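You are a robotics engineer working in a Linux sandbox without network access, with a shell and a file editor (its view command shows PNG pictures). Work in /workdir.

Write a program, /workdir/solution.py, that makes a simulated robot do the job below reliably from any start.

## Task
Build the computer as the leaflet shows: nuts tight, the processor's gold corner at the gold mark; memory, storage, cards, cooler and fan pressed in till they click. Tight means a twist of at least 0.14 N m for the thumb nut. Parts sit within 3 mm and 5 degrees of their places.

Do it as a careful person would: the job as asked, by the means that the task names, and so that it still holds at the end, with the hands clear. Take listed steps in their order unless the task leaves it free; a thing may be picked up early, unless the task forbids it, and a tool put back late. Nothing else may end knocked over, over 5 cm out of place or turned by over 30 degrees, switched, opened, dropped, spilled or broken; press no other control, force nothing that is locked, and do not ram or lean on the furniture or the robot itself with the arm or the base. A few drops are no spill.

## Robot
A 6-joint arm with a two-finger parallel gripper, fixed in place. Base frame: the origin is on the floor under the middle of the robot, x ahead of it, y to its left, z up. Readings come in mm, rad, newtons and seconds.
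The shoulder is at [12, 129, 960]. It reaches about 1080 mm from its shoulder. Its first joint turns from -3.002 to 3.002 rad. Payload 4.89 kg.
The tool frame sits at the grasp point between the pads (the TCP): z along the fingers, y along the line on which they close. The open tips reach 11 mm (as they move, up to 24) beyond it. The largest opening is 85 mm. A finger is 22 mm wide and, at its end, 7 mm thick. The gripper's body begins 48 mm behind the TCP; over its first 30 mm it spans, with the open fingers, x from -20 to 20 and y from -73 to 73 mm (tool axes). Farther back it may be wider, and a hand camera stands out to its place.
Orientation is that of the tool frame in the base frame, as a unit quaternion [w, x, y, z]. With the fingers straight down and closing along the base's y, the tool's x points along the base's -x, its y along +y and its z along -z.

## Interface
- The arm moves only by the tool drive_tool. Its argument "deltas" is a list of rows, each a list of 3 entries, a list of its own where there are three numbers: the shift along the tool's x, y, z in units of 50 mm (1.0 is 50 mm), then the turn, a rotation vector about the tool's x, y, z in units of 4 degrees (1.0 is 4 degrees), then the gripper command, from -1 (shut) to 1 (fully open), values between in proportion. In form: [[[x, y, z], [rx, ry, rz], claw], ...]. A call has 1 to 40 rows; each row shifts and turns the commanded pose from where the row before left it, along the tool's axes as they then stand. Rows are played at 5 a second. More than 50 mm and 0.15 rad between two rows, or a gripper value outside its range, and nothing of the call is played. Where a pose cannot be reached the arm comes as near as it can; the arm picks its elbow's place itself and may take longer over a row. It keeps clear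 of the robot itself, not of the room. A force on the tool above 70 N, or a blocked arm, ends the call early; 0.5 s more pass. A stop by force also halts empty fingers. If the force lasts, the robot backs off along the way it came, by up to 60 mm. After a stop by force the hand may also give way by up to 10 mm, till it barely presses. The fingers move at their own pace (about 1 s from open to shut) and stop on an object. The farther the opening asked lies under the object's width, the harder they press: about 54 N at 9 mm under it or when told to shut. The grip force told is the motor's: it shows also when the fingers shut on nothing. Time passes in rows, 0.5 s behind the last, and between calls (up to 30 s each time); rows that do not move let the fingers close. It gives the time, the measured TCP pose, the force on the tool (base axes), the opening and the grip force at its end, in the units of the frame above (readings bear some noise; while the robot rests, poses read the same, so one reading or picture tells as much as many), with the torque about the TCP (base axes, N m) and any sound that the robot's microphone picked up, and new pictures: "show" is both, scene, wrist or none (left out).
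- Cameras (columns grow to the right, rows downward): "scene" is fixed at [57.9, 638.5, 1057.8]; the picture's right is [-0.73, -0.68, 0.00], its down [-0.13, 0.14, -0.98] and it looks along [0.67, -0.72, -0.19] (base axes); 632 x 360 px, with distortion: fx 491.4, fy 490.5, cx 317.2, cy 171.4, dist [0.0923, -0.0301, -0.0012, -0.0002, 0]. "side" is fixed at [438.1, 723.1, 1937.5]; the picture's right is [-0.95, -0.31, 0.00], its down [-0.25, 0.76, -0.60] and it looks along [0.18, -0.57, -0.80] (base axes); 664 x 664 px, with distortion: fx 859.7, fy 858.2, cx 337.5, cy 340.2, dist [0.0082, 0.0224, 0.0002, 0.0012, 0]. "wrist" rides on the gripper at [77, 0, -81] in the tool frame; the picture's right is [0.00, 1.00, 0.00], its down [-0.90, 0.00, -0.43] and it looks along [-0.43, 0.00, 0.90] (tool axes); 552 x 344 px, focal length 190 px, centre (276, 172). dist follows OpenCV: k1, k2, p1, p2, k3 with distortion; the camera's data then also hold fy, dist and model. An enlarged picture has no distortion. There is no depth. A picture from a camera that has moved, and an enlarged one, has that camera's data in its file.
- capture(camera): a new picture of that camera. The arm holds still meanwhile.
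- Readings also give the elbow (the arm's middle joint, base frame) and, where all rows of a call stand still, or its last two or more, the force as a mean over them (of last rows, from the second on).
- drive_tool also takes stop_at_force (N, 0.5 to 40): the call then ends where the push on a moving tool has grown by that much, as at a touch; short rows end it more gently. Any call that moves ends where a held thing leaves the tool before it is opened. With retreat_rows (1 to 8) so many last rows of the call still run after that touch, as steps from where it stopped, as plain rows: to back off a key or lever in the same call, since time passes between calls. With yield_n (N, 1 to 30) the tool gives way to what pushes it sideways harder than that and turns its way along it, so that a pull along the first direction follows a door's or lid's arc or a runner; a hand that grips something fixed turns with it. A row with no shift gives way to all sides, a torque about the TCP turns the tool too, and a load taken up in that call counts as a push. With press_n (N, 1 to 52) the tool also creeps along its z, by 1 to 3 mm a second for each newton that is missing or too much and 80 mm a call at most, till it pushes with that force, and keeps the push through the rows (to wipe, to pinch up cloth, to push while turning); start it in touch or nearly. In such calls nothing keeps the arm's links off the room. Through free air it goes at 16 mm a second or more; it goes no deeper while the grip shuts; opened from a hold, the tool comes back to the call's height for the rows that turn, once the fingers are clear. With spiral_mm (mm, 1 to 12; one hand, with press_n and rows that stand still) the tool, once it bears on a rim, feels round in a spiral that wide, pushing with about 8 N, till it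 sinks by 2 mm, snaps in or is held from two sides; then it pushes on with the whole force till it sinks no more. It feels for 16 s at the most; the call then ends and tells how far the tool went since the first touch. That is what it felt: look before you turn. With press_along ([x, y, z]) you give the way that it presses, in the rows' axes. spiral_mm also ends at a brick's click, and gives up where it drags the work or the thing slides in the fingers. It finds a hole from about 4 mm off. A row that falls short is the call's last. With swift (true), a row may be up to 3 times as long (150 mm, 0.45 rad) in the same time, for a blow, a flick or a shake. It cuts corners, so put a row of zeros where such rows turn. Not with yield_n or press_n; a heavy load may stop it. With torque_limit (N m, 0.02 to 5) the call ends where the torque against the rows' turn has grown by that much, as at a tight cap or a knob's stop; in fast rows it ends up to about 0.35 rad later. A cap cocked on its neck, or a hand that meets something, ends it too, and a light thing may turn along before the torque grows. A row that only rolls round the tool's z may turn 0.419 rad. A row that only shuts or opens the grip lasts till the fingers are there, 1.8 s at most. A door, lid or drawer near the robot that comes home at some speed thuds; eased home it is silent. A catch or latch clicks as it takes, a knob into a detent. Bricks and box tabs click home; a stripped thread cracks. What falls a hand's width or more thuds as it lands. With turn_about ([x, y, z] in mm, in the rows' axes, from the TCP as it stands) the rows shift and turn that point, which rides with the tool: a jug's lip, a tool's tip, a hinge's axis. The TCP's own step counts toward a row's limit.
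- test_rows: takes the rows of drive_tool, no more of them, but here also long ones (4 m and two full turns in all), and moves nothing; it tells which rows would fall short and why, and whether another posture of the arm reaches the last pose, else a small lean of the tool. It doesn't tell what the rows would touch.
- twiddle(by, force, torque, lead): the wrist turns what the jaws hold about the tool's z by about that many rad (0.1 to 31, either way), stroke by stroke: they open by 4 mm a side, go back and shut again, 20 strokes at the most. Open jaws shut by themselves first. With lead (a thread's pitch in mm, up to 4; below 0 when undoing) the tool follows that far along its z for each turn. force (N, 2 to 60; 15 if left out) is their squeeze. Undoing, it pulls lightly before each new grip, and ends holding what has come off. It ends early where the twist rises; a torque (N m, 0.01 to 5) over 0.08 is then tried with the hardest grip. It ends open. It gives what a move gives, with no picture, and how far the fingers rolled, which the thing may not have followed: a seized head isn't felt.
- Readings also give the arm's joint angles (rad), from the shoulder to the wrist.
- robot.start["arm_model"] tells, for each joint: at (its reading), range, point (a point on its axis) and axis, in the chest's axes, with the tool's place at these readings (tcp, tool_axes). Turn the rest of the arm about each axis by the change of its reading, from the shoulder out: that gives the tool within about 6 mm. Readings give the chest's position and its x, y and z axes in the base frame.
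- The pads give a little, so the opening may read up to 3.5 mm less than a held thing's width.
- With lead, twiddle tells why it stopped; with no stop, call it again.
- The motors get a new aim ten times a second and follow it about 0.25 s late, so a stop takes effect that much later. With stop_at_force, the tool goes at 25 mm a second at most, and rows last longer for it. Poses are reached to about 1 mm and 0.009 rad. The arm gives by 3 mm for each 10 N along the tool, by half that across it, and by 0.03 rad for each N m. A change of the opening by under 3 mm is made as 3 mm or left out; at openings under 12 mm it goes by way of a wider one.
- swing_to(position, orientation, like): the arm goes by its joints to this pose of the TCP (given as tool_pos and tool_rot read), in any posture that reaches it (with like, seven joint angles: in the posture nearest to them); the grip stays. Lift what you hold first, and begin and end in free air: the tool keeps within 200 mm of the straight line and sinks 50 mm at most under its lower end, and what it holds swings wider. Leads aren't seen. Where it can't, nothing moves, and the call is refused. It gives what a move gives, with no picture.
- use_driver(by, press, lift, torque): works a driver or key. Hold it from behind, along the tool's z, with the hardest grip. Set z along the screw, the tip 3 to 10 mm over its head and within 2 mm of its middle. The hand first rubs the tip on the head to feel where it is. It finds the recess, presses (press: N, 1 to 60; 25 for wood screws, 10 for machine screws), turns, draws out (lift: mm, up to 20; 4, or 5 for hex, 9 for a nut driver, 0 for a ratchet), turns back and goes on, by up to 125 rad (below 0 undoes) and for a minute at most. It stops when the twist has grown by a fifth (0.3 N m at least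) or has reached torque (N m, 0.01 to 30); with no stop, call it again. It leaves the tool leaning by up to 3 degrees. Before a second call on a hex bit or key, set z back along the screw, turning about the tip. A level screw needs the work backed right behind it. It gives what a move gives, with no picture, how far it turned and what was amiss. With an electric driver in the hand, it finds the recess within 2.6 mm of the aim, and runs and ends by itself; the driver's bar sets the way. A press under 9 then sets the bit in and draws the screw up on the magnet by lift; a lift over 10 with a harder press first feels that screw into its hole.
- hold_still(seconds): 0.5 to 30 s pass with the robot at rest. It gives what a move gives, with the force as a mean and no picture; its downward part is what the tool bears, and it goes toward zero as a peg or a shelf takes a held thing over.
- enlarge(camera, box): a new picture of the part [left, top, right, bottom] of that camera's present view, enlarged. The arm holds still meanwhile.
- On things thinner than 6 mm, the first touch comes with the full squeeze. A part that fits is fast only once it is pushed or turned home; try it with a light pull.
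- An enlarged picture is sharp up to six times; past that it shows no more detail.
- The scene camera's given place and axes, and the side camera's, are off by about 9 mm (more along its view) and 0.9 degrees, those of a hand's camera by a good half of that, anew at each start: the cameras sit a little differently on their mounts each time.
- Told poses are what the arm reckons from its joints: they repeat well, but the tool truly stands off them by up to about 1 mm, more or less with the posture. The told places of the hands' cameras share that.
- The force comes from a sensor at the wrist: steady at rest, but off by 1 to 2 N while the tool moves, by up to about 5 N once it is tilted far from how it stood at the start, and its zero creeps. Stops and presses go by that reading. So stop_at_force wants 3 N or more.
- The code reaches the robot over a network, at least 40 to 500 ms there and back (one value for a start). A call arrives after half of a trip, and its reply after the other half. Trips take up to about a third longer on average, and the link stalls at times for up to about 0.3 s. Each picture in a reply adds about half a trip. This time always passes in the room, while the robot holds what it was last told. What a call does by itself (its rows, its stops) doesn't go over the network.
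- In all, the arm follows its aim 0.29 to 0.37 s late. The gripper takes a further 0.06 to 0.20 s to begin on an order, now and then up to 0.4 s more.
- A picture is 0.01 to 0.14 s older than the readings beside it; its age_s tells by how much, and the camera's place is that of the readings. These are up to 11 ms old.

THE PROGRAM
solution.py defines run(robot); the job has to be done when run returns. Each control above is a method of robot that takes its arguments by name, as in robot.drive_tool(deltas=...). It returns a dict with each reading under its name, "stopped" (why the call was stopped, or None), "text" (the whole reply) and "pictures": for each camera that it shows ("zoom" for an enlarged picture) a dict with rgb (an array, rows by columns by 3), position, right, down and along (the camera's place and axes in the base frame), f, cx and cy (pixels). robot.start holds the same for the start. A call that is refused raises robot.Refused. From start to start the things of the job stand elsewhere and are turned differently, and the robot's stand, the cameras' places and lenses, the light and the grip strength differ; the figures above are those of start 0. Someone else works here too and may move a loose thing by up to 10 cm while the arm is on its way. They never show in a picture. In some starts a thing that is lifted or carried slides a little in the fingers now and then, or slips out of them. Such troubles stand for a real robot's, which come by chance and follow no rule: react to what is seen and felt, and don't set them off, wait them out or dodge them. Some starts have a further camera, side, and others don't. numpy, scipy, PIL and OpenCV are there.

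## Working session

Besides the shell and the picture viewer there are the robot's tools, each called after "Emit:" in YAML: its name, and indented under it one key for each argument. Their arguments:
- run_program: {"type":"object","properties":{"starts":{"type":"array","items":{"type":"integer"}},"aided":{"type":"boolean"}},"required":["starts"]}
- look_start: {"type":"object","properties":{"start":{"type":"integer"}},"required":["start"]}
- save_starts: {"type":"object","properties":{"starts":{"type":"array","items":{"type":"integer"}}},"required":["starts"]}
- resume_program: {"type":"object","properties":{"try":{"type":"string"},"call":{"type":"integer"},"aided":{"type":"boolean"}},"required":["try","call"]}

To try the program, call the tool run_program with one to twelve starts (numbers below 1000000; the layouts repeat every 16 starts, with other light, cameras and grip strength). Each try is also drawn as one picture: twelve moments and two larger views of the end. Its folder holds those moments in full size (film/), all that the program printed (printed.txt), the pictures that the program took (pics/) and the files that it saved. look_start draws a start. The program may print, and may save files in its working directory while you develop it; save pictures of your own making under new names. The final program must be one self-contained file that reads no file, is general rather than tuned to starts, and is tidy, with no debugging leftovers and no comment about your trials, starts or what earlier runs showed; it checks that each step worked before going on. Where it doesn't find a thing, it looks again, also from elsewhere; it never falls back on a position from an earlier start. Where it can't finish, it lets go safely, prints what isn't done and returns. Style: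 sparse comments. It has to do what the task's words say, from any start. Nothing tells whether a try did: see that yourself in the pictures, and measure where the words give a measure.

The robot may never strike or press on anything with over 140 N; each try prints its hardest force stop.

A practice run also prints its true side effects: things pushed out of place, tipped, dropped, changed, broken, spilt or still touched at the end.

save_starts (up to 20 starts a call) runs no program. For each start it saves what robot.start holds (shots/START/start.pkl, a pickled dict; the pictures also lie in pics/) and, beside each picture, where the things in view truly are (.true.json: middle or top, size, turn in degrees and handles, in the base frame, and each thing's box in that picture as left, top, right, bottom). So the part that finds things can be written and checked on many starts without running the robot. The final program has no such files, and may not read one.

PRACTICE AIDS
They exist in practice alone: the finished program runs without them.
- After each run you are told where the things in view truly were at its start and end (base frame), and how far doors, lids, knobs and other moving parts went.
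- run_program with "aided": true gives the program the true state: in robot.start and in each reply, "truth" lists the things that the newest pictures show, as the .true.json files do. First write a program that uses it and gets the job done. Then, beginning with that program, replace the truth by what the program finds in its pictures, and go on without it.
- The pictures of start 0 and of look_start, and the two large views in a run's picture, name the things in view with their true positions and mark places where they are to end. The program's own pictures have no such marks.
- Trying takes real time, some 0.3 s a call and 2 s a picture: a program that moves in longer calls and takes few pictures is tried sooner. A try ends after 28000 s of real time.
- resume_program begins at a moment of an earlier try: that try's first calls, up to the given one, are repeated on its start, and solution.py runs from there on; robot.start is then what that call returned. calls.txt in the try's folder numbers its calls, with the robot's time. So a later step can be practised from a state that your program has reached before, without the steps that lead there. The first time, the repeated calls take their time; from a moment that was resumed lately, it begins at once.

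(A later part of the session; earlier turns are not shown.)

```bash
cd /workdir && cat src/e_bench.py src/z_dev.py exp/common.py dev.py
```

```text
# ---------------------------------------------------------------- what stands where

DESK_GUESS = 740.0
ROOM = (Shape().solid(-1500, 540, -265, 600, -100, -TRAY_HEIGHT).solid(535, 640, -900, 600, -100, 1500)
        .solid(-900, -470, 5, 95, -TRAY_HEIGHT, 35))
LEAFLET_LEAN = turn(X, 62 * DEG)


class Bench:
    """The parts with their poses, as far as they are known, and the search for them in pictures."""

    def __init__(self):
        self.parts = make_parts()
        self.tray, self.rack, self.board = (self.parts[name] for name in ('tray', 'rack', 'mainboard'))
        self.tray.fixed = self.rack.fixed = True
        self.scenery = []

    @property
    def desk(self):
        return DESK_GUESS if self.tray.T is None else self.tray.T[2, 3] - TRAY_HEIGHT

    @property
    def work(self):
        return self.board if self.board.fixed else self.tray

    def built(self):
        return [part for part in self.parts.values() if part.fixed and part.T is not None and part is not self.rack]

    def loose(self):
        return [part for part in self.parts.values() if not part.fixed]

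    def others(self, *without):
        return self.scenery + [(p.shape, p.T) for p in self.parts.values() if p.T is not None and p not in without]

    def obstacles(self, *without):
        room = [] if self.tray.T is None else [(ROOM, self.tray.T)]
        floor = Shape().solid(-2000, 2000, -2000, 2000, 0, self.desk - (0 if not room else 60))
        return np.concatenate([shape.boxes(T) for shape, T in self.others(*without) + room + [(floor, np.eye(4))]])

    def on_desk(self, point):
        if self.tray.T is None:
            return np.hypot(*point[:2]) < 1300
        x, y, _ = apply(inv(self.tray.T), point)
        return -620 < x < 540 and -300 < y < 330

    def relief(self, points, part):
        """The level distance from each point to each solid of the other things, and the solids' tops."""
        boxes = np.concatenate([shape.boxes(T) for shape, T in self.others(part)])
        offset = np.einsum('pbk,bjk->pbj', (points[:, None] - boxes[:, 0]) * (1, 1, 0), boxes[:, 1:4])
        tops = boxes[:, 0, 2] + np.abs(boxes[:, 1:4, 2] * boxes[:, 4]).sum(1)
        return np.linalg.norm(np.maximum(np.abs(offset) - boxes[:, 4], 0), axis=2), tops

    def free_spots(self, part, avoid=None):
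        """The three best places on the desk for the part, with their costs."""
        local = np.array([(x, y, -TRAY_HEIGHT) for x in range(-440, 500, 15) for y in range(-220, 120, 15)])
        grid = apply(self.tray.T, local)
        room = np.min([self.relief(grid, part)[0].min(1), local[:, 1] + 255, 510 - local[:, 0], local[:, 0] + 460], 0)
        reach = np.linalg.norm((grid - SHOULDER)[:, :2], axis=1)
        cost = np.linalg.norm((grid - part.middle)[:, :2], axis=1) / 200 + np.maximum(0, np.abs(reach - 690) - 110) / 50
        cost += np.maximum(0, part.radius + 30 - room) / 12
        if avoid is not None:
            cost += np.maximum(0, part.radius + 160 - np.linalg.norm((grid - avoid)[:, :2], axis=1)) / 10
        spots = []
        for _ in range(3):
            best = cost.argmin()
            spots.append((cost[best], grid[best]))
            cost[np.linalg.norm(grid - grid[best], axis=1) < 90] = np.inf
        return [(extra - spots[0][0], spot) for extra, spot in spots]

    def stops(self, part, avoid=None, rests=None):
        """Poses in which the part can be put down, as (cost, number of its rest, pose), the cheapest first."""
        others = np.concatenate([shape.boxes(T) for shape, T in self.others(part)])
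        spots, stops = self.free_spots(part, avoid), []
        for k, rest in enumerate(rests or part.rests + part.stands):
            for cost, spot in spots:
                poses = [flat(*spot, yaw_of(self.tray.T) + yaw) @ part.resting(rest) for yaw in part.yaws(rest, 12)]
                stops += [(cost + min(k, 1), k, T) for T in poses if clearance(part.shape.boxes(T), others, 8) >= 8]
        return sorted(stops, key=lambda stop: stop[0])

    def guesses(self, part, views, level):
        """Rough poses and search frames, one for each sign and each unexplained patch of the part's colour."""
        grounds = self.tray, self.rack, self.board, self.parts['pad']
        standing, all_others = self.others(part, *grounds), self.others(part)
        for rest, anchor, span in part.signs:
            height = apply(rest, anchor)[2] - part.shape.corners(rest)[:, 2].min()
            tried = []
            for view in views:
                for middle in view.blobs(part.cue, level + height, *part.bounds):
                    if not self.on_desk(middle) or any(np.linalg.norm(middle - other) < span for other in tried):
                        continue
                    behind = view.on_level(view.project(middle[None]), level)
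                    if not view.blocked(middle[None], all_others)[0] and not view.blocked(behind, standing)[0]:
                        tried.append(middle)
                        yield shift(*middle), shift(*anchor) @ inv(rest), span

    def find(self, part, views, shape=None):
        """The best fit of the part as it is laid out, anywhere in these views, or None."""
        shape, others = shape or part.shape, self.others(part)
        sectors = 8 // part.fold if part.fold else 1
        rough = []
        for place, frame, span in self.guesses(part, views, self.desk):
            spans, grain = (span, span, 0, 0, 0, np.pi / 8 if part.fold else 0), np.clip(span / 4, 1.5, 5)
            fits = [Fit(shape, place @ turn(Z, k * np.pi / 4) @ inv(frame), views, PLANAR, others, frame)
                    for k in range(sectors)]
            rough += [(fit.search(spans, grain), grain) for fit in fits]
        best, least = None, 0.45
        for fit, grain in sorted(rough, key=lambda pair: -pair[0].score)[:8]:
            fit.search((grain, grain, 0, 0, 0, 0.08 if part.fold else 0), 1.5).refine((2, 1, 0.5))
            quality = fit.quality()
            say('    cand', part.name, fit.T[:3, 3].round(), round(fit.score, 2), round(fit.support, 2), round(fit.colour_match(), 2), fit.seen, round(quality, 2))  # dev
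            if quality > least:
                best, least = fit, quality
        return best

    def find_leaflet(self, views):
        self.scenery = []
        start = self.tray.T @ shift(60, 195, -TRAY_HEIGHT) @ LEAFLET_LEAN
        fit = Fit(leaflet_shape(), start, views, (50, 50, 1e-3, 0.05, 1e-6, 1), self.others(), inv(LEAFLET_LEAN))
        fit.search((140, 65, 0, 0, 0, 0.2), 7).refine((4, 2, 1))
        say('leaflet', as_six(inv(self.tray.T) @ fit.T @ inv(LEAFLET_LEAN)), fit.support, fit.colour_match())  # dev
        self.scenery = [(fit.shape, fit.T if fit.support > 0.5 else start @ fit.frame @ shift(y=-50) @ LEAFLET_LEAN)]

    def find_rack(self, views):
        stocked = rack_shape()
        for name, place in RACK_PLACES.items():
            stocked.include(self.parts[name].shape, place)
        fit = self.find(self.rack, views, shape=stocked)
        if fit is not None:
            self.rack.T = fit.T
            for name, place in RACK_PLACES.items():
                self.parts[name].T, self.parts[name].racked = fit.T @ shift(*place), True
        return fit

    def refits(self, part, views, span, rise):
        """Fits of a part about where it is thought to be, the best first. If it fits badly, it may have tipped or slid."""
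        frame, others = shift(*part.shape.middle) @ inv(pose(rotation=part.T[:3, :3])), self.others(part)
        turning = 0.05 if part.fold or part.last is not None else 1e-6
        rise, leaning = (rise, 1e-6) if part.last is None else (1.0, 0.002)
        near = Fit(part.shape, part.T, views, (span, span, rise, leaning, leaning, turning), others, frame)
        fits = [near.search((span, span, 0, 0, 0, turning if part.fold else 0), span / 5).refine()]
        if part.fold and near.support < 0.7 and not part.racked:
            wide = part.radius / 2.2
            tipped = Fit(part.shape, part.T, views, (span, span, 2, 0.05, 0.05, 0.05), others, frame)
            slid = Fit(part.shape, part.T, views, (wide, wide, rise, leaning, leaning, 0.1), others, frame)
            fits.append(tipped.search((2, 2, 2, 0.05, 0.05, 0), 1.2).refine())
            fits.append(slid.search((wide, wide, 0, 0, 0, 0.06), 2.5).refine((2, 1, 0.5, 0.3)))
        for fit in fits: say('confirm' if fit is near else '   else', part.name, as_six(inv(part.T @ frame) @ fit.T @ frame), 'sup %.2f q %.2f' % (fit.support, fit.quality()), fit.seen)  # dev
        return sorted(fits, key=lambda fit: -fit.quality() - 0.1 * (fit is near))

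    def settle(self, part, T, views):
        """Gives the part the fitted pose. The fan's blades tell where its top is up to a half turn, of which the one
        is taken that is nearer to how it lay before."""
        if part.kind == 'fan':
            before = next((B[:3, :3] for B in (part.T, part.last) if B is not None), np.zeros((3, 3)))
            quarters = [T @ turn(X, k * np.pi / 2) for k in range(4)]
            scores = [Fit(blades_shape(), Q, views, others=self.others(part)).search(np.zeros(6), 1).score
                      for Q in quarters]
            T = quarters[np.argmax(np.add(scores, (0.07, 0, 0.07, 0)))]
            say('blades', np.round(scores, 2))  # dev
            T = max(T, T @ turn(Y, np.pi), key=lambda Q: 4 * Q[:3, 2] @ before[:, 2] + Q[2, 2] - Q[2, 0])
            T = max((T @ S for S in part.alike), key=lambda Q: Q[:3, 0] @ before[:, 0])
        part.T = T

    def find_loose(self, views):
        """Looks for all that lies on the desk and has no known place."""
        pad = self.parts['pad']
        for part in self.loose():
            if part.T is None:
                fit = self.find_on_pad(views) if part.name == 'processor' and pad.T is not None else None
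                if part.name in RACK_PLACES:
                    fit = self.find_in_rack(part, views)
                    part.racked = fit is not None
                fit = fit or self.find(part, views)
                if fit is not None:
                    self.settle(part, fit.T, views)
                    if fit.support < 0.7 and not part.racked:
                        self.settle(part, self.refits(part, views, 2, 1e-3)[0].T, views)
                say('found', part.name, None if fit is None else (as_six(fit.T), round(fit.quality(), 2)))  # dev

    def find_in_rack(self, part, views):
        if self.rack.T is None:
            return None
        T = self.rack.T @ shift(*RACK_PLACES[part.name])
        fit = Fit(part.shape, T, views, (30, 2, 1, 0.03, 1e-6, 0.02), self.others(part))
        fit.search((30, 2, 0, 0, 0, 0), 1).refine()
        return fit if fit.quality() > 0.45 else None

    def find_on_pad(self, views):
        processor, pad = self.parts['processor'], self.parts['pad']
        fits = [Fit(processor.shape, pad.T @ flat(0, 0, PAD_HEIGHT, k * np.pi / 2), views, PLANAR, self.others(processor))
                .search((8, 8, 0, 0, 0, 0.3), 1.5).refine() for k in range(4)]
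        best = max(fits, key=Fit.quality)
        return best if best.quality() > 0.45 else None

    def levels(self, point, part):
        """The heights on which a fallen part may rest around the point."""
        ring = part.radius * 0.6 * np.exp(2j * np.pi * np.arange(12) / 12)
        apart, tops = self.relief(point + np.c_[np.r_[0, ring.real], np.r_[0, ring.imag], np.zeros(13)], part)
        low, high = np.percentile(np.where(apart < 1, tops, self.desk).max(1), (20, 80))
        return [low] if high < low + 4 else [low, min(high, low + 15)]

    def seeds(self, part, views, near, radius):
        """Points around which to search for a fallen part, and how far: patches of its colour if it is small,
        else tiles all over the area."""
        if not part.fold:
            level, seeds = self.desk + 12, []
            small = [(p.shape, p.T) for p in self.parts.values() if not p.fold and p.T is not None]
            for view in views:
                for middle in view.blobs(part.cue, level, *part.bounds):
                    if self.on_desk(middle) and not view.blocked(middle[None], small)[0]:
                        if all(np.linalg.norm(middle - other) > 10 for other, _ in seeds):
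                            seeds.append((middle, 14))
            return seeds
        if near is None:
            return []
        steps = np.arange(-(radius // 40) * 40, radius + 1, 40)
        tiles = [np.r_[near[:2] + (x, y), self.desk] for x in steps for y in steps if np.hypot(x, y) <= radius]
        return [(tile, 20) for tile in tiles if self.on_desk(tile)]

    def lying(self, part, seeds):
        """Rough poses of a part that lies in one of its rests near a seed, each with the spans of its search."""
        for seed, span in seeds:
            for level in self.levels(seed, part):
                for rest in part.rests:
                    yaws = part.yaws(rest, 8)
                    spans = span, span, 0, 0, 0, np.pi / 8 * (len(yaws) > 1)
                    yield from ((flat(*seed[:2], level, yaw) @ part.resting(rest), spans) for yaw in yaws)

    def on_edge(self, part, seeds):
        """Likewise for a card that has kept its heading, and stands on any edge or leans on something."""
        heading = np.arctan2(-part.last[0, 1], part.last[1, 1]) if abs(part.last[2, 1]) < 0.7 else yaw_of(part.last)
        rests = [(turn(Y, a * DEG), 30) for a in range(0, 360, 30)] + [(turn(X, a * DEG), 60) for a in (-55, -28, 28, 55)]
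        for seed, span in seeds:
            aside = abs((seed - apply(part.last, part.shape.middle)) @ turn(Z, heading)[:3, 1])
            stand = flat(*seed[:2], np.mean(self.levels(seed, part)), heading)
            yield from ((stand @ part.resting(rest), (span, span, 8, 0, 0, 0)) for rest, most in rests if aside < most)

    def locate(self, part, views, seeds, poses):
        """The best fit of a fallen part, lying or leaning in any way near a seed, or near one of the poses; or None."""
        others, obstacles, grain = self.others(part), self.obstacles(part), np.clip(part.radius / 12, 2, 5)

        def begin(T):
            return Fit(part.shape, T, views, FREE, others, shift(*part.shape.middle) @ inv(pose(rotation=T[:3, :3])))

        def finish(T):
            fit = begin(begin(T).search((grain, grain, 2 * grain, 0.25, 0.25, 0.15 * bool(part.fold)), grain).T)
            fit.search((2, 2, 2, 0.05, 0.05, 0.05), 2).refine((2, 1, 0.5))
            say('    cand', part.name, apply(fit.T, part.shape.middle).round(), fit.T[2, :3], round(fit.score, 2), round(fit.support, 2), round(fit.colour_match(), 2), fit.seen, round(fit.quality(), 2), round(clearance(part.shape.boxes(fit.T), obstacles, 1), 1))  # dev
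            return fit.quality() * (clearance(part.shape.boxes(fit.T), obstacles, 1) > -5), fit

        fits = [finish(T) for T in poses]
        for guesses in (self.lying, self.on_edge)[:1 + (part.name in RACK_SLOTS and part.last is not None)]:
            rough = [begin(T).search(spans, grain) for T, spans in guesses(part, seeds)]
            fits += [finish(fit.T) for fit in sorted(rough, key=lambda fit: -fit.score)[:10]]
            quality, best = max(fits, key=lambda pair: pair[0], default=(0, None))
            if quality > 0.65:
                break
        return best if quality > 0.45 else None




import pickle, time, base64, zlib
_TRUTH=[]; _L=open('log.txt','w'); _N=[0]; _T0=time.time(); _CALLS=[0]; LENSES={}
np.set_printoptions(precision=2,suppress=True,linewidth=200)
def say(*a):
    print(*a,file=_L); _L.flush()
def world(b):
    a=b.arm
    return dict(calls=_CALLS[0],arm={k:getattr(a,k) for k in('aim','at','opening','settled','least_width','caught')},cams={c.name:dict(c.__dict__) for c in (a.wrist,a.scene)},
           parts={n:(p.T,p.fixed,p.last,p.racked) for n,p in b.bench.parts.items()},leaflet=b.bench.scenery[0][1] if b.bench.scenery else None,
           held=b.held and b.held.name,hold=b.hold,grasp=b.grasp and b.grasp.__dict__,scene_known=b.scene_known,due=b.due,done=[s.name for s in b.done])
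def log(kind,*a):
    if kind=='play':
        arm,part,opt=a; e=arm.at[:3,3]-part[-1][:3,3]; r=part[-1][:3,:3]@as_six(inv(part[-1])@arm.at)[3:]
        extra=[l for l in arm.text.split('\n') if l.split(':')[0] not in('time','tool_pos','tool_rot','ft_force','mean force','wrist_torque','width','grip_force','joint angles','elbow','chest position','chest axes','stops so far',"joints allow a turn about the tool's z of")]
        opt={k:round(v,2) for k,v in opt.items() if k!='press_along'}
        say('  #%d %s n%d at %s e %s %s F %s M %s w %.1f g %.0f %s %s'%(_CALLS[0],arm.text.split('\n')[0][6:],len(part)-1,arm.at[:3,3].round(1),e.round(1),(r*1000).round().astype(int),arm.force.round(1),arm.torque,arm.width,arm.grip_force,opt or '',' | '.join(extra).replace("the force on the tool changed by as much as was asked; the commanded pose now lies on the row's line, as far along as the tool got",'touch')))
    elif kind=='look':
        arm,v=a[:2]; v.n=_CALLS[0]
        if _TRUTH: pickle.dump(_TRUTH[0],open('t%03d.pkl'%v.n,'wb'))
        ok,buf=cv2.imencode('.png',v.rgb)
        pickle.dump(dict(png=buf,f=v.f,centre=v.centre,told=v.told,tool=v.tool,width=arm.width,mount=v.mount.copy(),white=v.white.copy(),far=len(a)>2),open('v%03d.pkl'%v.n,'wb'))
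        say('  view',v.n,'f %.0f'%v.f,'far'*(len(a)>2))
    elif kind in('held','fallen'):
        b=a[0]; d=world(b); d['views']=[(v.n,v.mount.copy()) for v in a[-1]]; d['part']=b.held.name if kind=='held' else a[1].name
        pickle.dump(d,open('%s%03d.pkl'%(kind[0],_CALLS[0]),'wb'))
    elif kind=='truth':
        b=a[0]; part=b.held
        if not _TRUTH: return
        c=part.shape.corners(np.eye(4)); mid=(c.min(0)+c.max(0))/2; est=apply(part.T,mid)
        things=[t for t in _TRUTH[0] if 'centre' in t and t['name']=={'nut':'thumb nut'}.get(part.kind,part.kind)]
        if things:
            t=min(things,key=lambda t:np.linalg.norm(t['centre']-est)); R=b.arm.at[:3,:3]
            say('TRUE',part.name,'vs nominal',((t['centre']-apply(b.arm.at@inv(b.grasp.T),mid))@R).round(1),'vs hold',((t['centre']-est)@R).round(1),'tilt',t['tilt'])
    else: say(kind,*a)
class Counting:
    def __init__(self,robot): self._r=robot
    def __getattr__(self,k):
        v=getattr(self._r,k)
        if k in('start','Refused'): return v
        def call(**kw):
            _CALLS[0]+=1
            r=v(**kw)
            if r.get('truth'): _TRUTH[:]=[r['truth']]
            return r
        return call
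def checkpoint(b,name):
    pickle.dump(world(b),open('cp%03d.pkl'%_CALLS[0],'wb')); say('== checkpoint',_CALLS[0],name,'cpu %.0f'%time.process_time())
def unpack(blob):
    d=pickle.loads(zlib.decompress(base64.b64decode(blob)))
    for n,c in d['cams'].items():
        T=c['told']; LENSES[n]=dict(rgb=np.zeros((int(c['size'][1]),int(c['size'][0]),3)),f=c['f'],cx=c['centre'][0],cy=c['centre'][1],dist=c['distortion'],position=T[:3,3],right=T[:3,0],down=T[:3,1],along=T[:3,2])
    return d
def restore(b,d):
    _CALLS[0]=d['calls']
    for k,v in d['arm'].items(): setattr(b.arm,k,v)
    for c in (b.arm.wrist,b.arm.scene): c.__dict__.update(d['cams'][c.name])
    for n,v in d['parts'].items(): p=b.bench.parts[n]; p.T,p.fixed,p.last,p.racked=v
    if d['leaflet'] is not None: b.bench.scenery=[(leaflet_shape(),d['leaflet'])]
    b.scene_known,b.due,b.done=d['scene_known'],d['due'],[s for s in b.seats if s.name in d['done']]
    if d['held']:
        b.held,b.hold=b.bench.parts[d['held']],d['hold']; b.grasp=min(GRIPS[b.held.kind],key=lambda g:np.abs(g.T-d['grasp']['T']).sum())
import traceback
def begin(robot):
    d=unpack(STATE) if STATE else None
    b=Builder(Counting(robot))
    if d: restore(b,d)
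    return b,b.arm,b.bench.parts,{s.name:s for s in b.seats}
def attempt(b,seat):
    say('START',seat.name)
    try:
        b.complete(seat); return True
    except Exception as e:
        say('FAILED',seat.name,repr(e)); checkpoint(b,'failed'); print('FAILED',seat.name,repr(e)[:80])
        if not isinstance(e,Failed): say(traceback.format_exc())
        try: b.withdraw()
        except Exception: say(traceback.format_exc())
        b.bench.parts[seat.name].fixed=True; b.due=b.arm.caught
        return False
def now(b): return float(b.arm.text.split('\n')[0][6:])
def seeded(robot): return np.random.default_rng(int(abs(robot.start['pictures']['scene']['position'][0])*100))
def shortcut(b,S):
    b.survey(); checkpoint(b,'surveyed')
    S['mainboard'].T=np.eye(4); S['mainboard'].depth=STUD_TOP
    return attempt(b,S['mainboard'])
def dropper(b,rng,lo=15,hi=170):
    arm=b.arm; play=arm.play; st=dict(name=None,left=0)
    def wrapped(path,**o):
        if b.held is not None and b.held.name==st['name'] and arm.least_width>0:
            d=np.cumsum([gap(A,B)[0] for A,B in zip([arm.aim]+path,path)])
            if d[-1]>st['left']:
                k=int(np.searchsorted(d,st['left']))+1; st['name']=None
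                play(path[:k],**o); arm.least_width=0; w=arm.opening
                arm.grip(b.grasp.width+4); say('FORCED DROP',b.held.name,arm.at[:3,3].round()); play([raised(arm.aim,12),raised(arm.aim,25)]); arm.grip(w)
                raise Lost('forced')
            st['left']-=d[-1]
        return play(path,**o)
    arm.play=wrapped
    def arm_it(name): st.update(name=name,left=rng.uniform(lo,hi))
    return arm_it
class TimeUp(BaseException): pass
def capped(b,limit):
    read=b.arm.read
    def wrapped(reply):
        read(reply)
        if reply['time']>limit: raise TimeUp
    b.arm.read=wrapped
import pickle, glob, sys, os, time, json
from PIL import Image, ImageDraw
from util import sheet
def log(*a): pass
def say(*a): pass
def checkpoint(*a): pass
LENSES={}
for f in sorted(glob.glob('/workdir/src/[a-y]_*.py')): exec(compile(open(f).read(),f,'exec'))
np.set_printoptions(precision=2,suppress=True,linewidth=160)
def draw(view,items,k=1,others=(),crop=None):
    im=cv2.resize(view.rgb,None,fx=k,fy=k,interpolation=cv2.INTER_CUBIC); allp=[]
    for i,(s,T) in enumerate(items):
        pts,_=view.outline(s,T,list(others)+[it for j,it in enumerate(items) if j!=i])
        uv=(view.project(apply(T,pts))+0.5)*k-0.5; allp.append(uv)
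        for u in uv: cv2.circle(im,tuple(np.round(u*16).astype(int)),12,[(255,0,255),(0,255,255),(255,255,0)][i%3],-1,cv2.LINE_AA,4)
    if crop is not None and len(np.vstack(allp)):
        a=np.vstack(allp); lo=np.maximum(a.min(0)-crop,0).astype(int); hi=(a.max(0)+crop).astype(int); im=im[lo[1]:hi[1],lo[0]:hi[0]]
    return im
def rectify(view,T,x0,x1,y0,y1,s,step=10):
    xs=x0+(np.arange(int((x1-x0)*s))+.5)/s; ys=y1-(np.arange(int((y1-y0)*s))+.5)/s
    Xg,Yg=np.meshgrid(xs,ys); uv=view.project(apply(T,np.stack([Xg,Yg,0*Xg],-1))).astype(np.float32)
    im=Image.fromarray(cv2.remap(view.rgb,uv,None,cv2.INTER_CUBIC)); d=ImageDraw.Draw(im)
    for x in range(int(np.ceil(x0/step))*step,int(x1)+1,step):
        d.text(((x-x0)*s-6,2),str(x),fill='red')
        for y in range(int(np.ceil(y0/step))*step,int(y1)+1,step): d.rectangle([(x-x0)*s-1,(y1-y)*s-1,(x-x0)*s,(y1-y)*s],fill='red')
    for y in range(int(np.ceil(y0/step))*step,int(y1)+1,step): d.text((2,(y1-y)*s-5),str(y),fill='red')
    return np.array(im)
def tri(obs):
    A=np.zeros((3,3));b=np.zeros(3)
    for v,uv in obs:
        c=v.camera; d=unit(c[:3,:3]@np.r_[(np.array(uv)-v.centre)/v.f,1]); M=np.eye(3)-np.outer(d,d); A+=M; b+=M@c[:3,3]
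    return np.linalg.solve(A,b)
def fitdims(build,P,fits,fixed=(),widths=(1.5,1,.6,.4,.25,.2),prior=3.0):
    """build(P)->Shape; fits: list of Fit (each own pose). Optimises dims and poses."""
    P=dict(P); P0=dict(P); keys=[k for k in P if k not in fixed]
    for w in widths:
      for it in range(2):
        s=build(P); D=[]
        for k in keys:
            for e in (1e-4,-1e-4):
                s2=build({**P,k:P[k]+e})
                if len(s2.points)==len(s.points): break
            D.append(((s2.points-s.points)/e,(s2.bulge-s.bulge)/e))
        n=len(keys); N=n+6*len(fits); H=np.zeros((N,N)); g=np.zeros(N)
        for j,f in enumerate(fits):
            f.shape=s
            for v in f.views:
                eye=apply(inv(f.T),v.camera[:3,3]); side=np.cross(s.tangents,unit(s.points-eye)); side/=np.maximum(np.linalg.norm(side,axis=1),1e-6)[:,None]
                allp=s.points+s.bulge[:,None]*side
                pts,tan=v.outline(s,f.T,f.others)
                if not len(pts): continue
                from scipy.spatial import cKDTree
                idx=cKDTree(np.c_[allp,s.tangents]).query(np.c_[pts,tan])[1]
                uv,nr,sc,off,st=v.edges_near(f.T,pts,tan,3*w+.5)
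                miss=off*sc[:,None]; wt=st/(st+6)*np.exp(-.5*(miss/np.maximum(w,.7*sc)[:,None])**2); b=wt.argmax(1); r=np.arange(len(pts)); miss=miss[r,b]; wt=wt[r,b]/.25
                tc=inv(v.camera)@f.T; loc=apply(tc,pts); own=np.c_[nr,-(nr*loc[:,:2]).sum(1)/loc[:,2]]@tc[:3,:3]
                J=np.zeros((len(pts),N))
                for i,(dp,db) in enumerate(D): J[:,i]=((dp[idx]+db[idx,None]*side[idx])*own).sum(1)
                J[:,n+6*j:n+6*j+6]=np.c_[own,np.cross(pts,own)]
                H+=J.T@(J*wt[:,None]); g+=J.T@(miss*wt)
            sl=slice(n+6*j,n+6*j+6); H[sl,sl]+=np.diag(f.slack**-2); g[sl]-=as_six(inv(f.start)@f.T)/f.slack**2
        H[:n,:n]+=np.eye(n)/prior**2; g[:n]-=np.array([P[k]-P0[k] for k in keys])/prior**2
        d=np.linalg.solve(H,g)
        for i,k in enumerate(keys): P[k]+=d[i]
        for j,f in enumerate(fits): f.T=f.T@nudge(d[n+6*j:n+6*j+6])
    sg=np.sqrt(np.diag(np.linalg.inv(H)))
    print(' '.join('%s=%.2f%s'%(k,P[k],'?' if sg[i]>.3 else '') for i,k in enumerate(keys)))
    for f in fits: f.shape=build(P)
    return P
def B(P,n): return [P[n+k] for k in('x0','x1','y0','y1')]
def mk(**kw):
    P={}
    for n,v in kw.items():
        if np.isscalar(v): P[n]=float(v)
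        else:
            for k,x in zip(('x0','x1','y0','y1','z1','z0'),v): P[n+k]=float(x)
    return P
def last(): return sorted(glob.glob('/workdir/runs/*'))[-1]
def loadview(run,n,mount=None,white=None):
    d=pickle.load(open('%s/v%03d.pkl'%(run,n),'rb')); T=d['told']
    scr=robot_screens(d['tool'],d['width']) if d.get('far') else [(hand_shape(round(d['width'])),d['tool'])]
    v=View(dict(rgb=cv2.imdecode(d['png'],1),f=d['f'],cx=d['centre'][0]+.5,cy=d['centre'][1]+.5,position=T[:3,3],right=T[:3,0],down=T[:3,1],along=T[:3,2]),d['tool'],scr,d['mount'] if mount is None else mount,d.get('white',np.ones(3)) if white is None else white); v.n=n
    return v
class Blank: pass
def loadworld(f):
    d=pickle.load(open(f,'rb')); run=os.path.dirname(f)
    b=Builder.__new__(Builder); b.bench=Bench(); b.arm=Arm.__new__(Arm); b.seats=make_seats(); b.held=b.grasp=b.hold=None
    for k,v in d['arm'].items(): setattr(b.arm,k,v)
    for n,v in d['parts'].items(): p=b.bench.parts[n]; p.T,p.fixed,p.last,p.racked=v
    if d['leaflet'] is not None: b.bench.scenery=[(leaflet_shape(),d['leaflet'])]
    b.scene_known,b.due,b.done=d['scene_known'],d['due'],[s for s in b.seats if s.name in d['done']]
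    if d['held']: b.held,b.hold=b.bench.parts[d['held']],d['hold']; b.grasp=min(GRIPS[b.held.kind],key=lambda g:np.abs(g.T-d['grasp']['T']).sum())
    return b,[loadview(run,n,m) for n,m in d.get('views',[])],b.bench.parts.get(d.get('part'))
def truth(s):
    return json.load(open('/workdir/shots/%d/pics/000_side.true.json'%(s%16)))['things']
import re
def cp(s,word,k=0,batch='022'):
    run='runs/%s_start%d'%(batch,s)
    n=[int(l.split()[2]) for l in open(run+'/log.txt') if l.startswith('== checkpoint') and word in l][k]
    d=pickle.load(open(run+'/cp%03d.pkl'%n,'rb')); d['views']=[]; d['part']='tray'; pickle.dump(d,open('/tmp/cp.pkl','wb'))
    return loadworld('/tmp/cp.pkl')[0]
```

```bash
cd /workdir && cat src/f_grips.py
```

```text
# ---------------------------------------------------------------- where to take hold

PAD_DEPTH, PAD_SIDE, TIP_ROOM = 10.0, 11.0, 0.7
TILTS = (0, 8, -8, 15, -15, 22, -22, 30, -30)
STEEP = TILTS + (38, -38, 45, -45, 52, -52, 60, -60, 68, -68)
STOP_COST, SLIDE_COST, GOOD_ENOUGH = 5.0, 4.0, 8.0
PAD_SPOTS = [(side * np.interp(back, (0, 1.7, 5), (6, 9.3, 11)), 0, PAD_DEPTH - back)
             for back in np.arange(0.3, 36, 1.5) for side in (-1, 0, 1)]


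class Grip:
    """The tool's pose in a part's frame, with the fingers' ends around a point. A grip that feels is taken with the
    fingertips resting on what lies under the part; only one that seats may put the part in its place. Faces is 1 or
    -1 if it closes along the part's y, as on the faces of a card."""

    def __init__(self, point, rotation, width, gape, cost, feels=False, seats=True):
        self.point, self.width, self.gape, self.cost, self.feels, self.seats = point, width, gape, cost, feels, seats
        self.pads, self.opening = shift(z=tip_reach(width) - PAD_DEPTH), min(FULL_OPEN, width + gape)
        self.T = shift(*point) @ rotation @ inv(self.pads)
        self.faces, self.least = round(self.T[1, 1]), max(1, width - 4)
        self.label = (np.round(point).astype(int).tolist(), rotation[:3, 2].round(1).tolist(), 'xyz'[np.abs(rotation[:3, 1]).argmax()])  # dev

    def between_pads(self, hold):
        """The part's pose in the tool's frame, with no other change from this grip than flat pads allow."""
        change = as_six(inv(self.pads) @ hold @ self.T @ self.pads) * (1, 0, 1, 0, 1, 0)
        return self.pads @ nudge(change) @ inv(self.T @ self.pads)

    def girth(self, shape, tool):
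        """From where to where along the closing line the shape lies between the pads, with the tool at that pose."""
        near, far = shape.crossings(apply(tool @ self.pads, PAD_SPOTS), tool[:3, 1])
        inside = (near < far) & (np.abs(near + far) < self.opening + 10)
        return (near[inside].min(), far[inside].max()) if inside.any() else (0.0, 0.0)


def grips(points, width, gape, yaws=(0,), tilts=TILTS, cost=0.0, feels=False):
    """Grips from above at these points, of which the first is the best."""
    return [Grip(point, hand(yaw * DEG, tilt * DEG), width, gape,
                 cost + abs(tilt) / 15 + np.linalg.norm(np.subtract(point, points[0])) / 12, feels)
            for point in points for yaw in yaws for tilt in tilts]


def pinches(bounds, axis, gape=8.0, cost=3.0, seats=True):
    """Grips across a box, from all round the closing axis, that keep the fingertips short of its far faces."""
    low, high = np.reshape(bounds, (3, 2)).T
    middle, half, found = (low + high) / 2, (high - low) / 2, []
    for angle in np.radians(np.arange(0, 360, 15)):
        way = (np.cos(angle) * np.roll(axis, 1) + np.sin(angle) * np.roll(axis, 2)).round(6)
        ahead, aside = np.abs(way), np.sqrt(1 - way ** 2)
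        tips = PAD_DEPTH * ahead + PAD_SIDE * aside
        point = middle - np.sign(way) * np.maximum(tips + TIP_ROOM - half, 0)
        point -= way * max(0, (half / np.maximum(ahead, 1e-6)).min() - 22)
        feels = bool(np.any((half < tips + 1) & (ahead > 0.2)))
        for y in (axis, -axis):
            rotation = pose(rotation=np.stack([cross(y, way), y, way], 1))
            found.append(Grip(point, rotation, 2 * half @ axis, gape, cost, feels, seats))
    return found


GRIPS = {
    'spacer': grips([(0, 0, 13)], 12.8, 12) + pinches((-6.4, 6.4, -6.4, 6.4, 0, 14), Y),
    'nut': [grip for tilt in TILTS for grip in grips([(0, 0, 13 + abs(tilt) / 14)], 20.8, 7, tilts=[tilt])]
    + pinches((-10.4, 10.4, -10.4, 10.4, 2, 14.8), Y, seats=False),
    'mainboard': grips([(-97.2, y, 20) for y in (4, -12, 20)], 23.8, 9, (90, -90)),
    'processor': grips([(0, 0, PAD_DEPTH + 1.2 + TIP_ROOM)], 36.4, 4.4, (0, 180), TILTS[:3], feels=True)
    + pinches((-18.6, 18.6, -22.5, 22.5, 0, 4.2), X, 6, 4, False)
    + pinches((-18.6, 18.6, -22.5, 22.5, 0, 4.2), Y, 6, 4, False)
    + [Grip((0, 21.5 * end, 2.1), turn(Z, (1 - end) * np.pi / 2) @ turn(X, np.pi / 2) @ turn(Z, roll), 4.2, 10, 4,
            seats=False) for end in (-1, 1) for roll in (0, np.pi)],
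    'storage module': grips([(x, 0, z) for z in (14, 17) for x in (0, 14, -14, 26, -26, 34, -34)], 21.8, 8,
                            tilts=STEEP[:13])
    + grips([(0, 0, 14)], 79.8, 6, (90,), cost=4)
    + [grip for axis in (X, Y, Z) for grip in pinches((-39.9, 39.9, -10.9, 10.9, 0, 14), axis, 6, 4, False)],
    'memory stick': grips([(x, 0, 30) for x in (0, 15, -15, 30, -30, 42, -42)], 6.2, 9, (0,), STEEP)
    + [grip for x in (0, 30, -30) for grip in pinches((x - 36, x + 36, -3.1, 3.1, 0, 36), Z, 8, 3 + abs(x) / 20, False)],
    'graphics card': grips([(x, -7.3, z) for z in (59, 52) for x in (5, -10, 20, -25, 35, -33)], 16.3, 10, (0, 180), STEEP)
    + pinches((-40, 40, -15.5, 0.8, 0, 68), Z, seats=False) + pinches((43, 81, -15.5, 0.8, 8, 68), Z, 8, 5, False),
    'network card': grips([(x, -1.5, z) for z in (50, 44, 55) for x in (0, -9, 6)], 4.6, 9, (0, 180), STEEP)
    + grips([(-6, -1, 47)], 62, 10, (90, -90), STEEP, 7) + pinches((-20, 15, -3.8, -0.8, 25, 53), Z, 6, 3, False)
    + pinches((-20, 15, -3.8, 0.8, 0, 58), Z, 6, 4, False),
    'drive': grips([(x, 0, z) for z in (58, 66) for x in (0, 15, -15, 30, -30)], 7, 10, (0,), STEEP)
    + pinches((-49.8, 49.8, -3.5, 3.5, 0, 69.7), Z, seats=False),
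    'power supply': grips([(0, y, 66) for y in (0, 12, -12)], 39.4, 12, (90,), STEEP)
    + pinches((-19.7, 19.7, -74.8, 74.8, 0, 81.7), Z, 4, 4, False)
    + pinches((-19.7, 19.7, -74.8, 74.8, 0, 81.7), X, seats=False),
    'cooler': grips([(0, y, 90) for y in (0, 12, -12, 24, -24)], 40, 12, (90, -90), STEEP)
    + pinches((-20, 20, -41.4, 41.4, 60, 105), X, 8, 4, False) + pinches((-20, 20, -41.4, 41.4, 66, 105), Y, 3, 5, False),
    'fan': grips([(x, 0, 22) for x in (0, 2, -2)], 79.5, 6, (0,), STEEP)
    + pinches((-12.5, 12.5, -39.7, 39.7, -39.7, 39.7), Y, 6, 4, False)
    + pinches((-12.5, 12.5, -39.7, 39.7, -39.7, 39.7), X, 8, 4, False)}
FINGER_PRESSES = {kind: grips([(0, 0, top + PAD_DEPTH)], 0, 0, (90, -90, 45, -45, 135, -135), STEEP[:13])
                  for kind, top in {'storage module': 14, 'memory stick': 36, 'cooler': 105, 'fan': 39.7,
                                    'network card': 58, 'graphics card': 68}.items()}


def strain(tool, shut, width, rise, obstacles, least_spare=4):
    """How awkward the pose is for the hand, shut or at that width: near the end of its reach, or near other things."""
    spare, roll, back = np.inf, 0.0, tool @ shift(z=-40)
    if tool[2, 2] > 0.1:
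        return np.inf
    for T in (raised(tool, rise), tool, back):
        found = posture(T)
        if found is None or found[1] < least_spare or abs(found[0][5]) > 2.85:
            return np.inf
        spare, roll = min(spare, found[1]), max(roll, abs(found[0][5]))
    if clearance(np.r_[robot_boxes(tool, width), hand_boxes(tool, shut)], obstacles, 1) < 0.1:
        return np.inf
    room = clearance(robot_boxes(raised(tool, 5), width), obstacles, 6)
    if room < 1 or clearance(robot_boxes(back, width), obstacles, 3) < 2:
        return np.inf
    return 0.7 * (6 - room) + 0.1 * max(0, 15 - spare) + 0.2 * roll + 2 * (1 + tool[2, 2])


class Stance:
    """A grip on a part at one of its like poses. Where the arm can't reach a true grip, the jaws may lean; the part
    lines up with them as it is lifted. In the rack they then take a short bite, which wedges it less in its slot."""

    def __init__(self, grip, T, lean=0.0, part=None):
        self.grip, self.T, self.lean, self.cost = grip, T, lean, np.inf
        self.offset, self.width, self.short = grip.T, grip.width, 0.0
        if lean:
            axis = unit(cross(grip.T[:3, 1], T[2, :3]))
            self.offset = shift(*grip.point) @ turn(axis, lean) @ shift(*np.negative(grip.point)) @ grip.T
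            if part.racked and abs(lean) > 5 * DEG:
                bite = (np.ptp(grip.girth(part.shape, self.offset)) - grip.width / np.cos(lean)) / abs(np.tan(lean))
                back = max(0, bite - LEANING_BITES[part.kind])
                self.offset, self.short = self.offset @ shift(z=-back), back + 0.7 * grip.width * abs(np.sin(lean))
            near, far = grip.girth(part.shape, self.offset)
            self.offset, self.width = self.offset @ shift(y=(near + far) / 2), far - near
        self.opening = min(FULL_OPEN, self.width + grip.gape)

    def tool(self):
        return self.T @ self.offset


class Place:
    """A pose that a part has or may be given, and the best stance there for each grip. Onward is the cost of the way
    from there to the goal."""

    def __init__(self, part, T, obstacles, rise=20.0, choices=None, onward=0.0):
        self.part, self.T, self.obstacles, self.rise, self.onward = part, T, obstacles, rise, onward
        self.choices, self.stances = choices, {}

    def leans(self, T, grip):
        """Angles by which the jaws may lean, with their costs."""
        if self.T is not self.part.T or grip.feels or not grip.seats or abs((T @ grip.T)[2, 1]) > 0.7:
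            return [(0, 0)]
        most, rate = (31 * abs(grip.faces), 0.8) if self.part.racked else (21, 1.0)
        return [(0, 0)] + [(side * a * DEG, 1 + rate * a) for a in range(2, most, 2) for side in (1, -1)]

    def stance(self, grip):
        if grip not in self.stances:
            best, ground = Stance(grip, self.T), self.part.shape.corners(self.T)[:, 2].min()
            for S in self.part.alike if self.choices is None or grip in self.choices else ():
                for lean, extra in self.leans(self.T @ S, grip):
                    if extra < best.cost:
                        stance = Stance(grip, self.T @ S, lean, self.part)
                        width = stance.opening if self.choices is None else min(stance.opening, grip.width + 5)
                        tool = raised(stance.tool(), 1.5 * (grip.feels and self.choices is None))
                        if tool[2, 3] > ground - 5:
                            spare = 13 if lean and self.part.racked else 4
                            stance.cost = extra + strain(tool, stance.width, width, self.rise, self.obstacles, spare)
                        best = min(best, stance, key=lambda stance: stance.cost)
            self.stances[grip] = best
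        return self.stances[grip]

    def arrival(self, grip, start=None):
        """The cost and the stance here for a part that comes in that grip. On a card's way to its seat the jaws may
        slide along its faces to another grip, as they do anyway after a short bite at the start."""
        best = self.stance(grip).cost, self.stance(grip)
        if self.choices is not None and self.part.name in RACK_SLOTS and grip.faces:
            extra = 0 if start and start.short > 4 else SLIDE_COST
            for other in self.choices:
                if other.faces == grip.faces and extra + other.cost < best[0]:
                    cost = extra + other.cost + self.stance(other).cost
                    best = (cost, self.stance(other)) if cost < best[0] else best
        return best


@functools.cache
def usable(part):
    """The grips in which only the pads meet the part, and where they should; the best first."""
    own = part.shape.boxes(UPRIGHT)
    return [grip for grip in sorted(GRIPS[part.kind], key=lambda grip: grip.cost)
            if clearance(hand_boxes(grip.T, grip.opening), own, 1) > 0.5
            and np.ptp(grip.girth(part.shape, grip.T)) < grip.width + 0.5]


def best_leg(start, end, least=np.inf, known=None):
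    """The cost of the way from one place by the other to the goal, if under least, and the stances at both.
    The place whose stances are known best is asked first."""
    found = least, None, None
    for grip in usable(start.part):
        cost = grip.cost + 2 * start.part.misses[grip] + end.onward
        if cost < found[0] and (known is start or cost + end.arrival(grip)[0] < found[0]):
            cost += start.stance(grip).cost
            extra, stance = end.arrival(grip, start.stance(grip)) if cost < found[0] else (0, None)
            if cost + extra < found[0]:
                found = cost + extra, start.stance(grip), stance
    return found


def plan(part, goal, obstacles, stops):
    """The cost and both stances of the next leg of a part's way, which may lead by up to three stops."""
    here, targets, places = Place(part, part.T, obstacles, RACK_SLOTS[part.name][4] + 3 if part.racked else 20), [goal], None
    best = best_leg(here, goal) + (True,)
    for _ in range(3):
        if best[0] < GOOD_ENOUGH or (places and best[1] is not None):
            break
        places = places or [(STOP_COST + cost, rest, Place(part, T, obstacles)) for cost, rest, T in stops()]
        reached = {}
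        for extra, rest, place in places:
            if extra < best[0] and place not in targets:
                place.onward = extra + min(best_leg(place, target, best[0] - extra)[0] for target in targets)
                if place.onward < best[0]:
                    reached.setdefault(rest, []).append(place)
                    best = min(best, best_leg(here, place, best[0], here) + (False,), key=lambda leg: leg[0])
        targets = [place for alike in reached.values() for place in sorted(alike, key=lambda p: p.onward)[:2]]
        if not targets:
            break
    say('PLAN', part.name, best[1] and (best[1].grip.label, round(best[1].lean / DEG), round(best[1].short, 1), best[2].grip.label if best[2].grip is not best[1].grip else ''), round(best[0], 1), best[3])  # dev
    return best




def tip_depth(tilt):
    """How far below the point between the pads the tips of leaning fingers reach."""
    return PAD_DEPTH * np.cos(tilt) + PAD_SIDE * abs(np.sin(tilt))


def scoops(part):
    """Grips on a part as it now lies, however it leans, that bite on both sides; the best first."""
    corners, back, own, found = part.shape.corners(part.T), inv(part.T), part.shape.boxes(UPRIGHT), []
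    top = corners[:, 2].max()
    depths = np.arange(min(top - corners[:, 2].min() - TIP_ROOM, 32), 2, -1.7)
    for axis, roll in itertools.product(part.T[:3, :3].T, np.radians((0, 12, -12, 24, -24))):
        heading = turn(Z, np.arctan2(-axis[0], axis[1])) @ turn(X, roll)
        askew, extent = np.arccos(min(1, axis @ heading[:3, 1])), (corners - part.middle) @ heading[:3, 0]
        offsets = np.arange(extent.min() + 7, extent.max() - 5, 8) if askew < 42 * DEG else ()
        for offset, depth, tilt in itertools.product(offsets, depths, np.radians((0, 20, -20, 40, -40, 56, -56))):
            point = np.r_[apply(shift(*part.middle) @ heading, (offset, 0, 0))[:2], top - depth + tip_depth(tilt)]
            probe = Grip(apply(back, point), pose(rotation=(back @ heading @ hand(0, tilt))[:3, :3]), 0, np.inf, 0)
            near, far = probe.girth(part.shape, probe.T)
            if 0 < far - near < FULL_OPEN - 5:
                higher = probe.girth(part.shape, back @ shift(*1.5 * heading[:3, 2]) @ part.T @ probe.T)
                point = apply(probe.T @ probe.pads, (0, (near + far) / 2, 0))
                cost = abs(offset) / 25 + 4 * abs(tilt) + 6 * askew + 3 * abs(roll) + (depths[0] - depth) / 6
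                for flip in (UPRIGHT, turn(Z, np.pi)) * int(np.abs(np.subtract(higher, (near, far))).max() < 0.6):
                    found.append(Grip(point, pose(rotation=probe.T[:3, :3]) @ flip, far - near, 9, cost, seats=False))
    missed = list(+part.misses)
    return [grip for grip in sorted(found, key=lambda grip: grip.cost)
            if all(np.linalg.norm(grip.point - other.point) > 7 for other in missed)
            and clearance(hand_boxes(grip.T, grip.opening), own, 1) > 0.5]


def best_scoop(grips, T, obstacles):
    """The best stance with one of these grips on a part at T, or None."""
    best, least = None, np.inf
    for grip in grips:
        if grip.cost < least and clearance(hand_boxes(T @ grip.T, grip.opening), obstacles, 1) > 0.1:
            stance = Stance(grip, T)
            stance.cost = grip.cost + strain(stance.tool(), grip.width, grip.opening, 20, obstacles)
            best, least = (stance, stance.cost) if stance.cost < least else (best, least)
    return best


def slid(part, way, obstacles):
    """The poses, 5 mm apart, of a part that is pushed that way and rides up gentle slopes, till it is blocked."""
    poses, least = [part.T], min(0, clearance(part.shape.boxes(part.T), obstacles, 1)) - 1.2
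    for _ in range(26):
        ahead = (shift(*5 * way + rise * Z) @ poses[-1] for rise in (0, 1, 2))
        free = [T for T in ahead if clearance(part.shape.boxes(T), obstacles, 1) > least]
        if not free:
            break
        poses.append(free[0])
    return poses


def best_pusher(part, way, distance, obstacles):
    """The cost of pushing the part that way with the shut fingertips, and the tool's first and last pose."""
    corners, own, best = part.shape.corners(part.T), part.shape.boxes(part.T), (np.inf, None, None)
    behind, low = part.middle + way * (((corners - part.middle) @ way).min() - 17), corners[:, 2].min()
    options = itertools.product((0, 7, -7, 14, -14), (1, 2.5, 4.5, 8, 12, 16), range(0, 360, 45), (0, 20, -20, 40, -40))
    for side, rise, yaw, tilt in options:
        cost = abs(side) / 7 + rise / 8 + abs(tilt) / 15 + (yaw % 90 > 0)
        if cost < best[0]:
            point = np.r_[(behind + side * cross(Z, way))[:2], low + rise + tip_depth(tilt * DEG)]
            first = Grip(point, hand(np.arctan2(way[1], way[0]) + yaw * DEG, tilt * DEG), 0, 0, 0).T
            path = [shift(*way * d) @ first for d in np.linspace(0, distance + 10, 8)]
            before, after = (clearance(hand_boxes(shift(*way * d) @ first, 0), own) for d in (0, 22))
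            if before > 2 and after < -1.5 and all(clearance(hand_boxes(T, 0), obstacles, 1) > 0.5 for T in path):
                cost += max(strain(T, 0, 0, 20, obstacles) for T in (first, path[-1]))
                best = min(best, (cost, first, path[-1]), key=lambda push: push[0])
    return best


def best_push(part, grips, ways, obstacles):
    """The tool's first and last pose, and the part's last, in a push after which one of the grips fits; or None."""
    best = np.inf, None
    for way in ways:
        for steps, T in list(enumerate(slid(part, way, obstacles)))[5::3]:
            stance = best_scoop(grips, shift(*-4 * way) @ T, obstacles) if steps / 4 < best[0] else None
            if stance is not None and stance.cost + steps / 4 < best[0]:
                cost, first, last = best_pusher(part, way, 5 * steps, obstacles)
                best = min(best, (cost + stance.cost + steps / 4, (first, last, T)), key=lambda push: push[0])
    return best[1]
```

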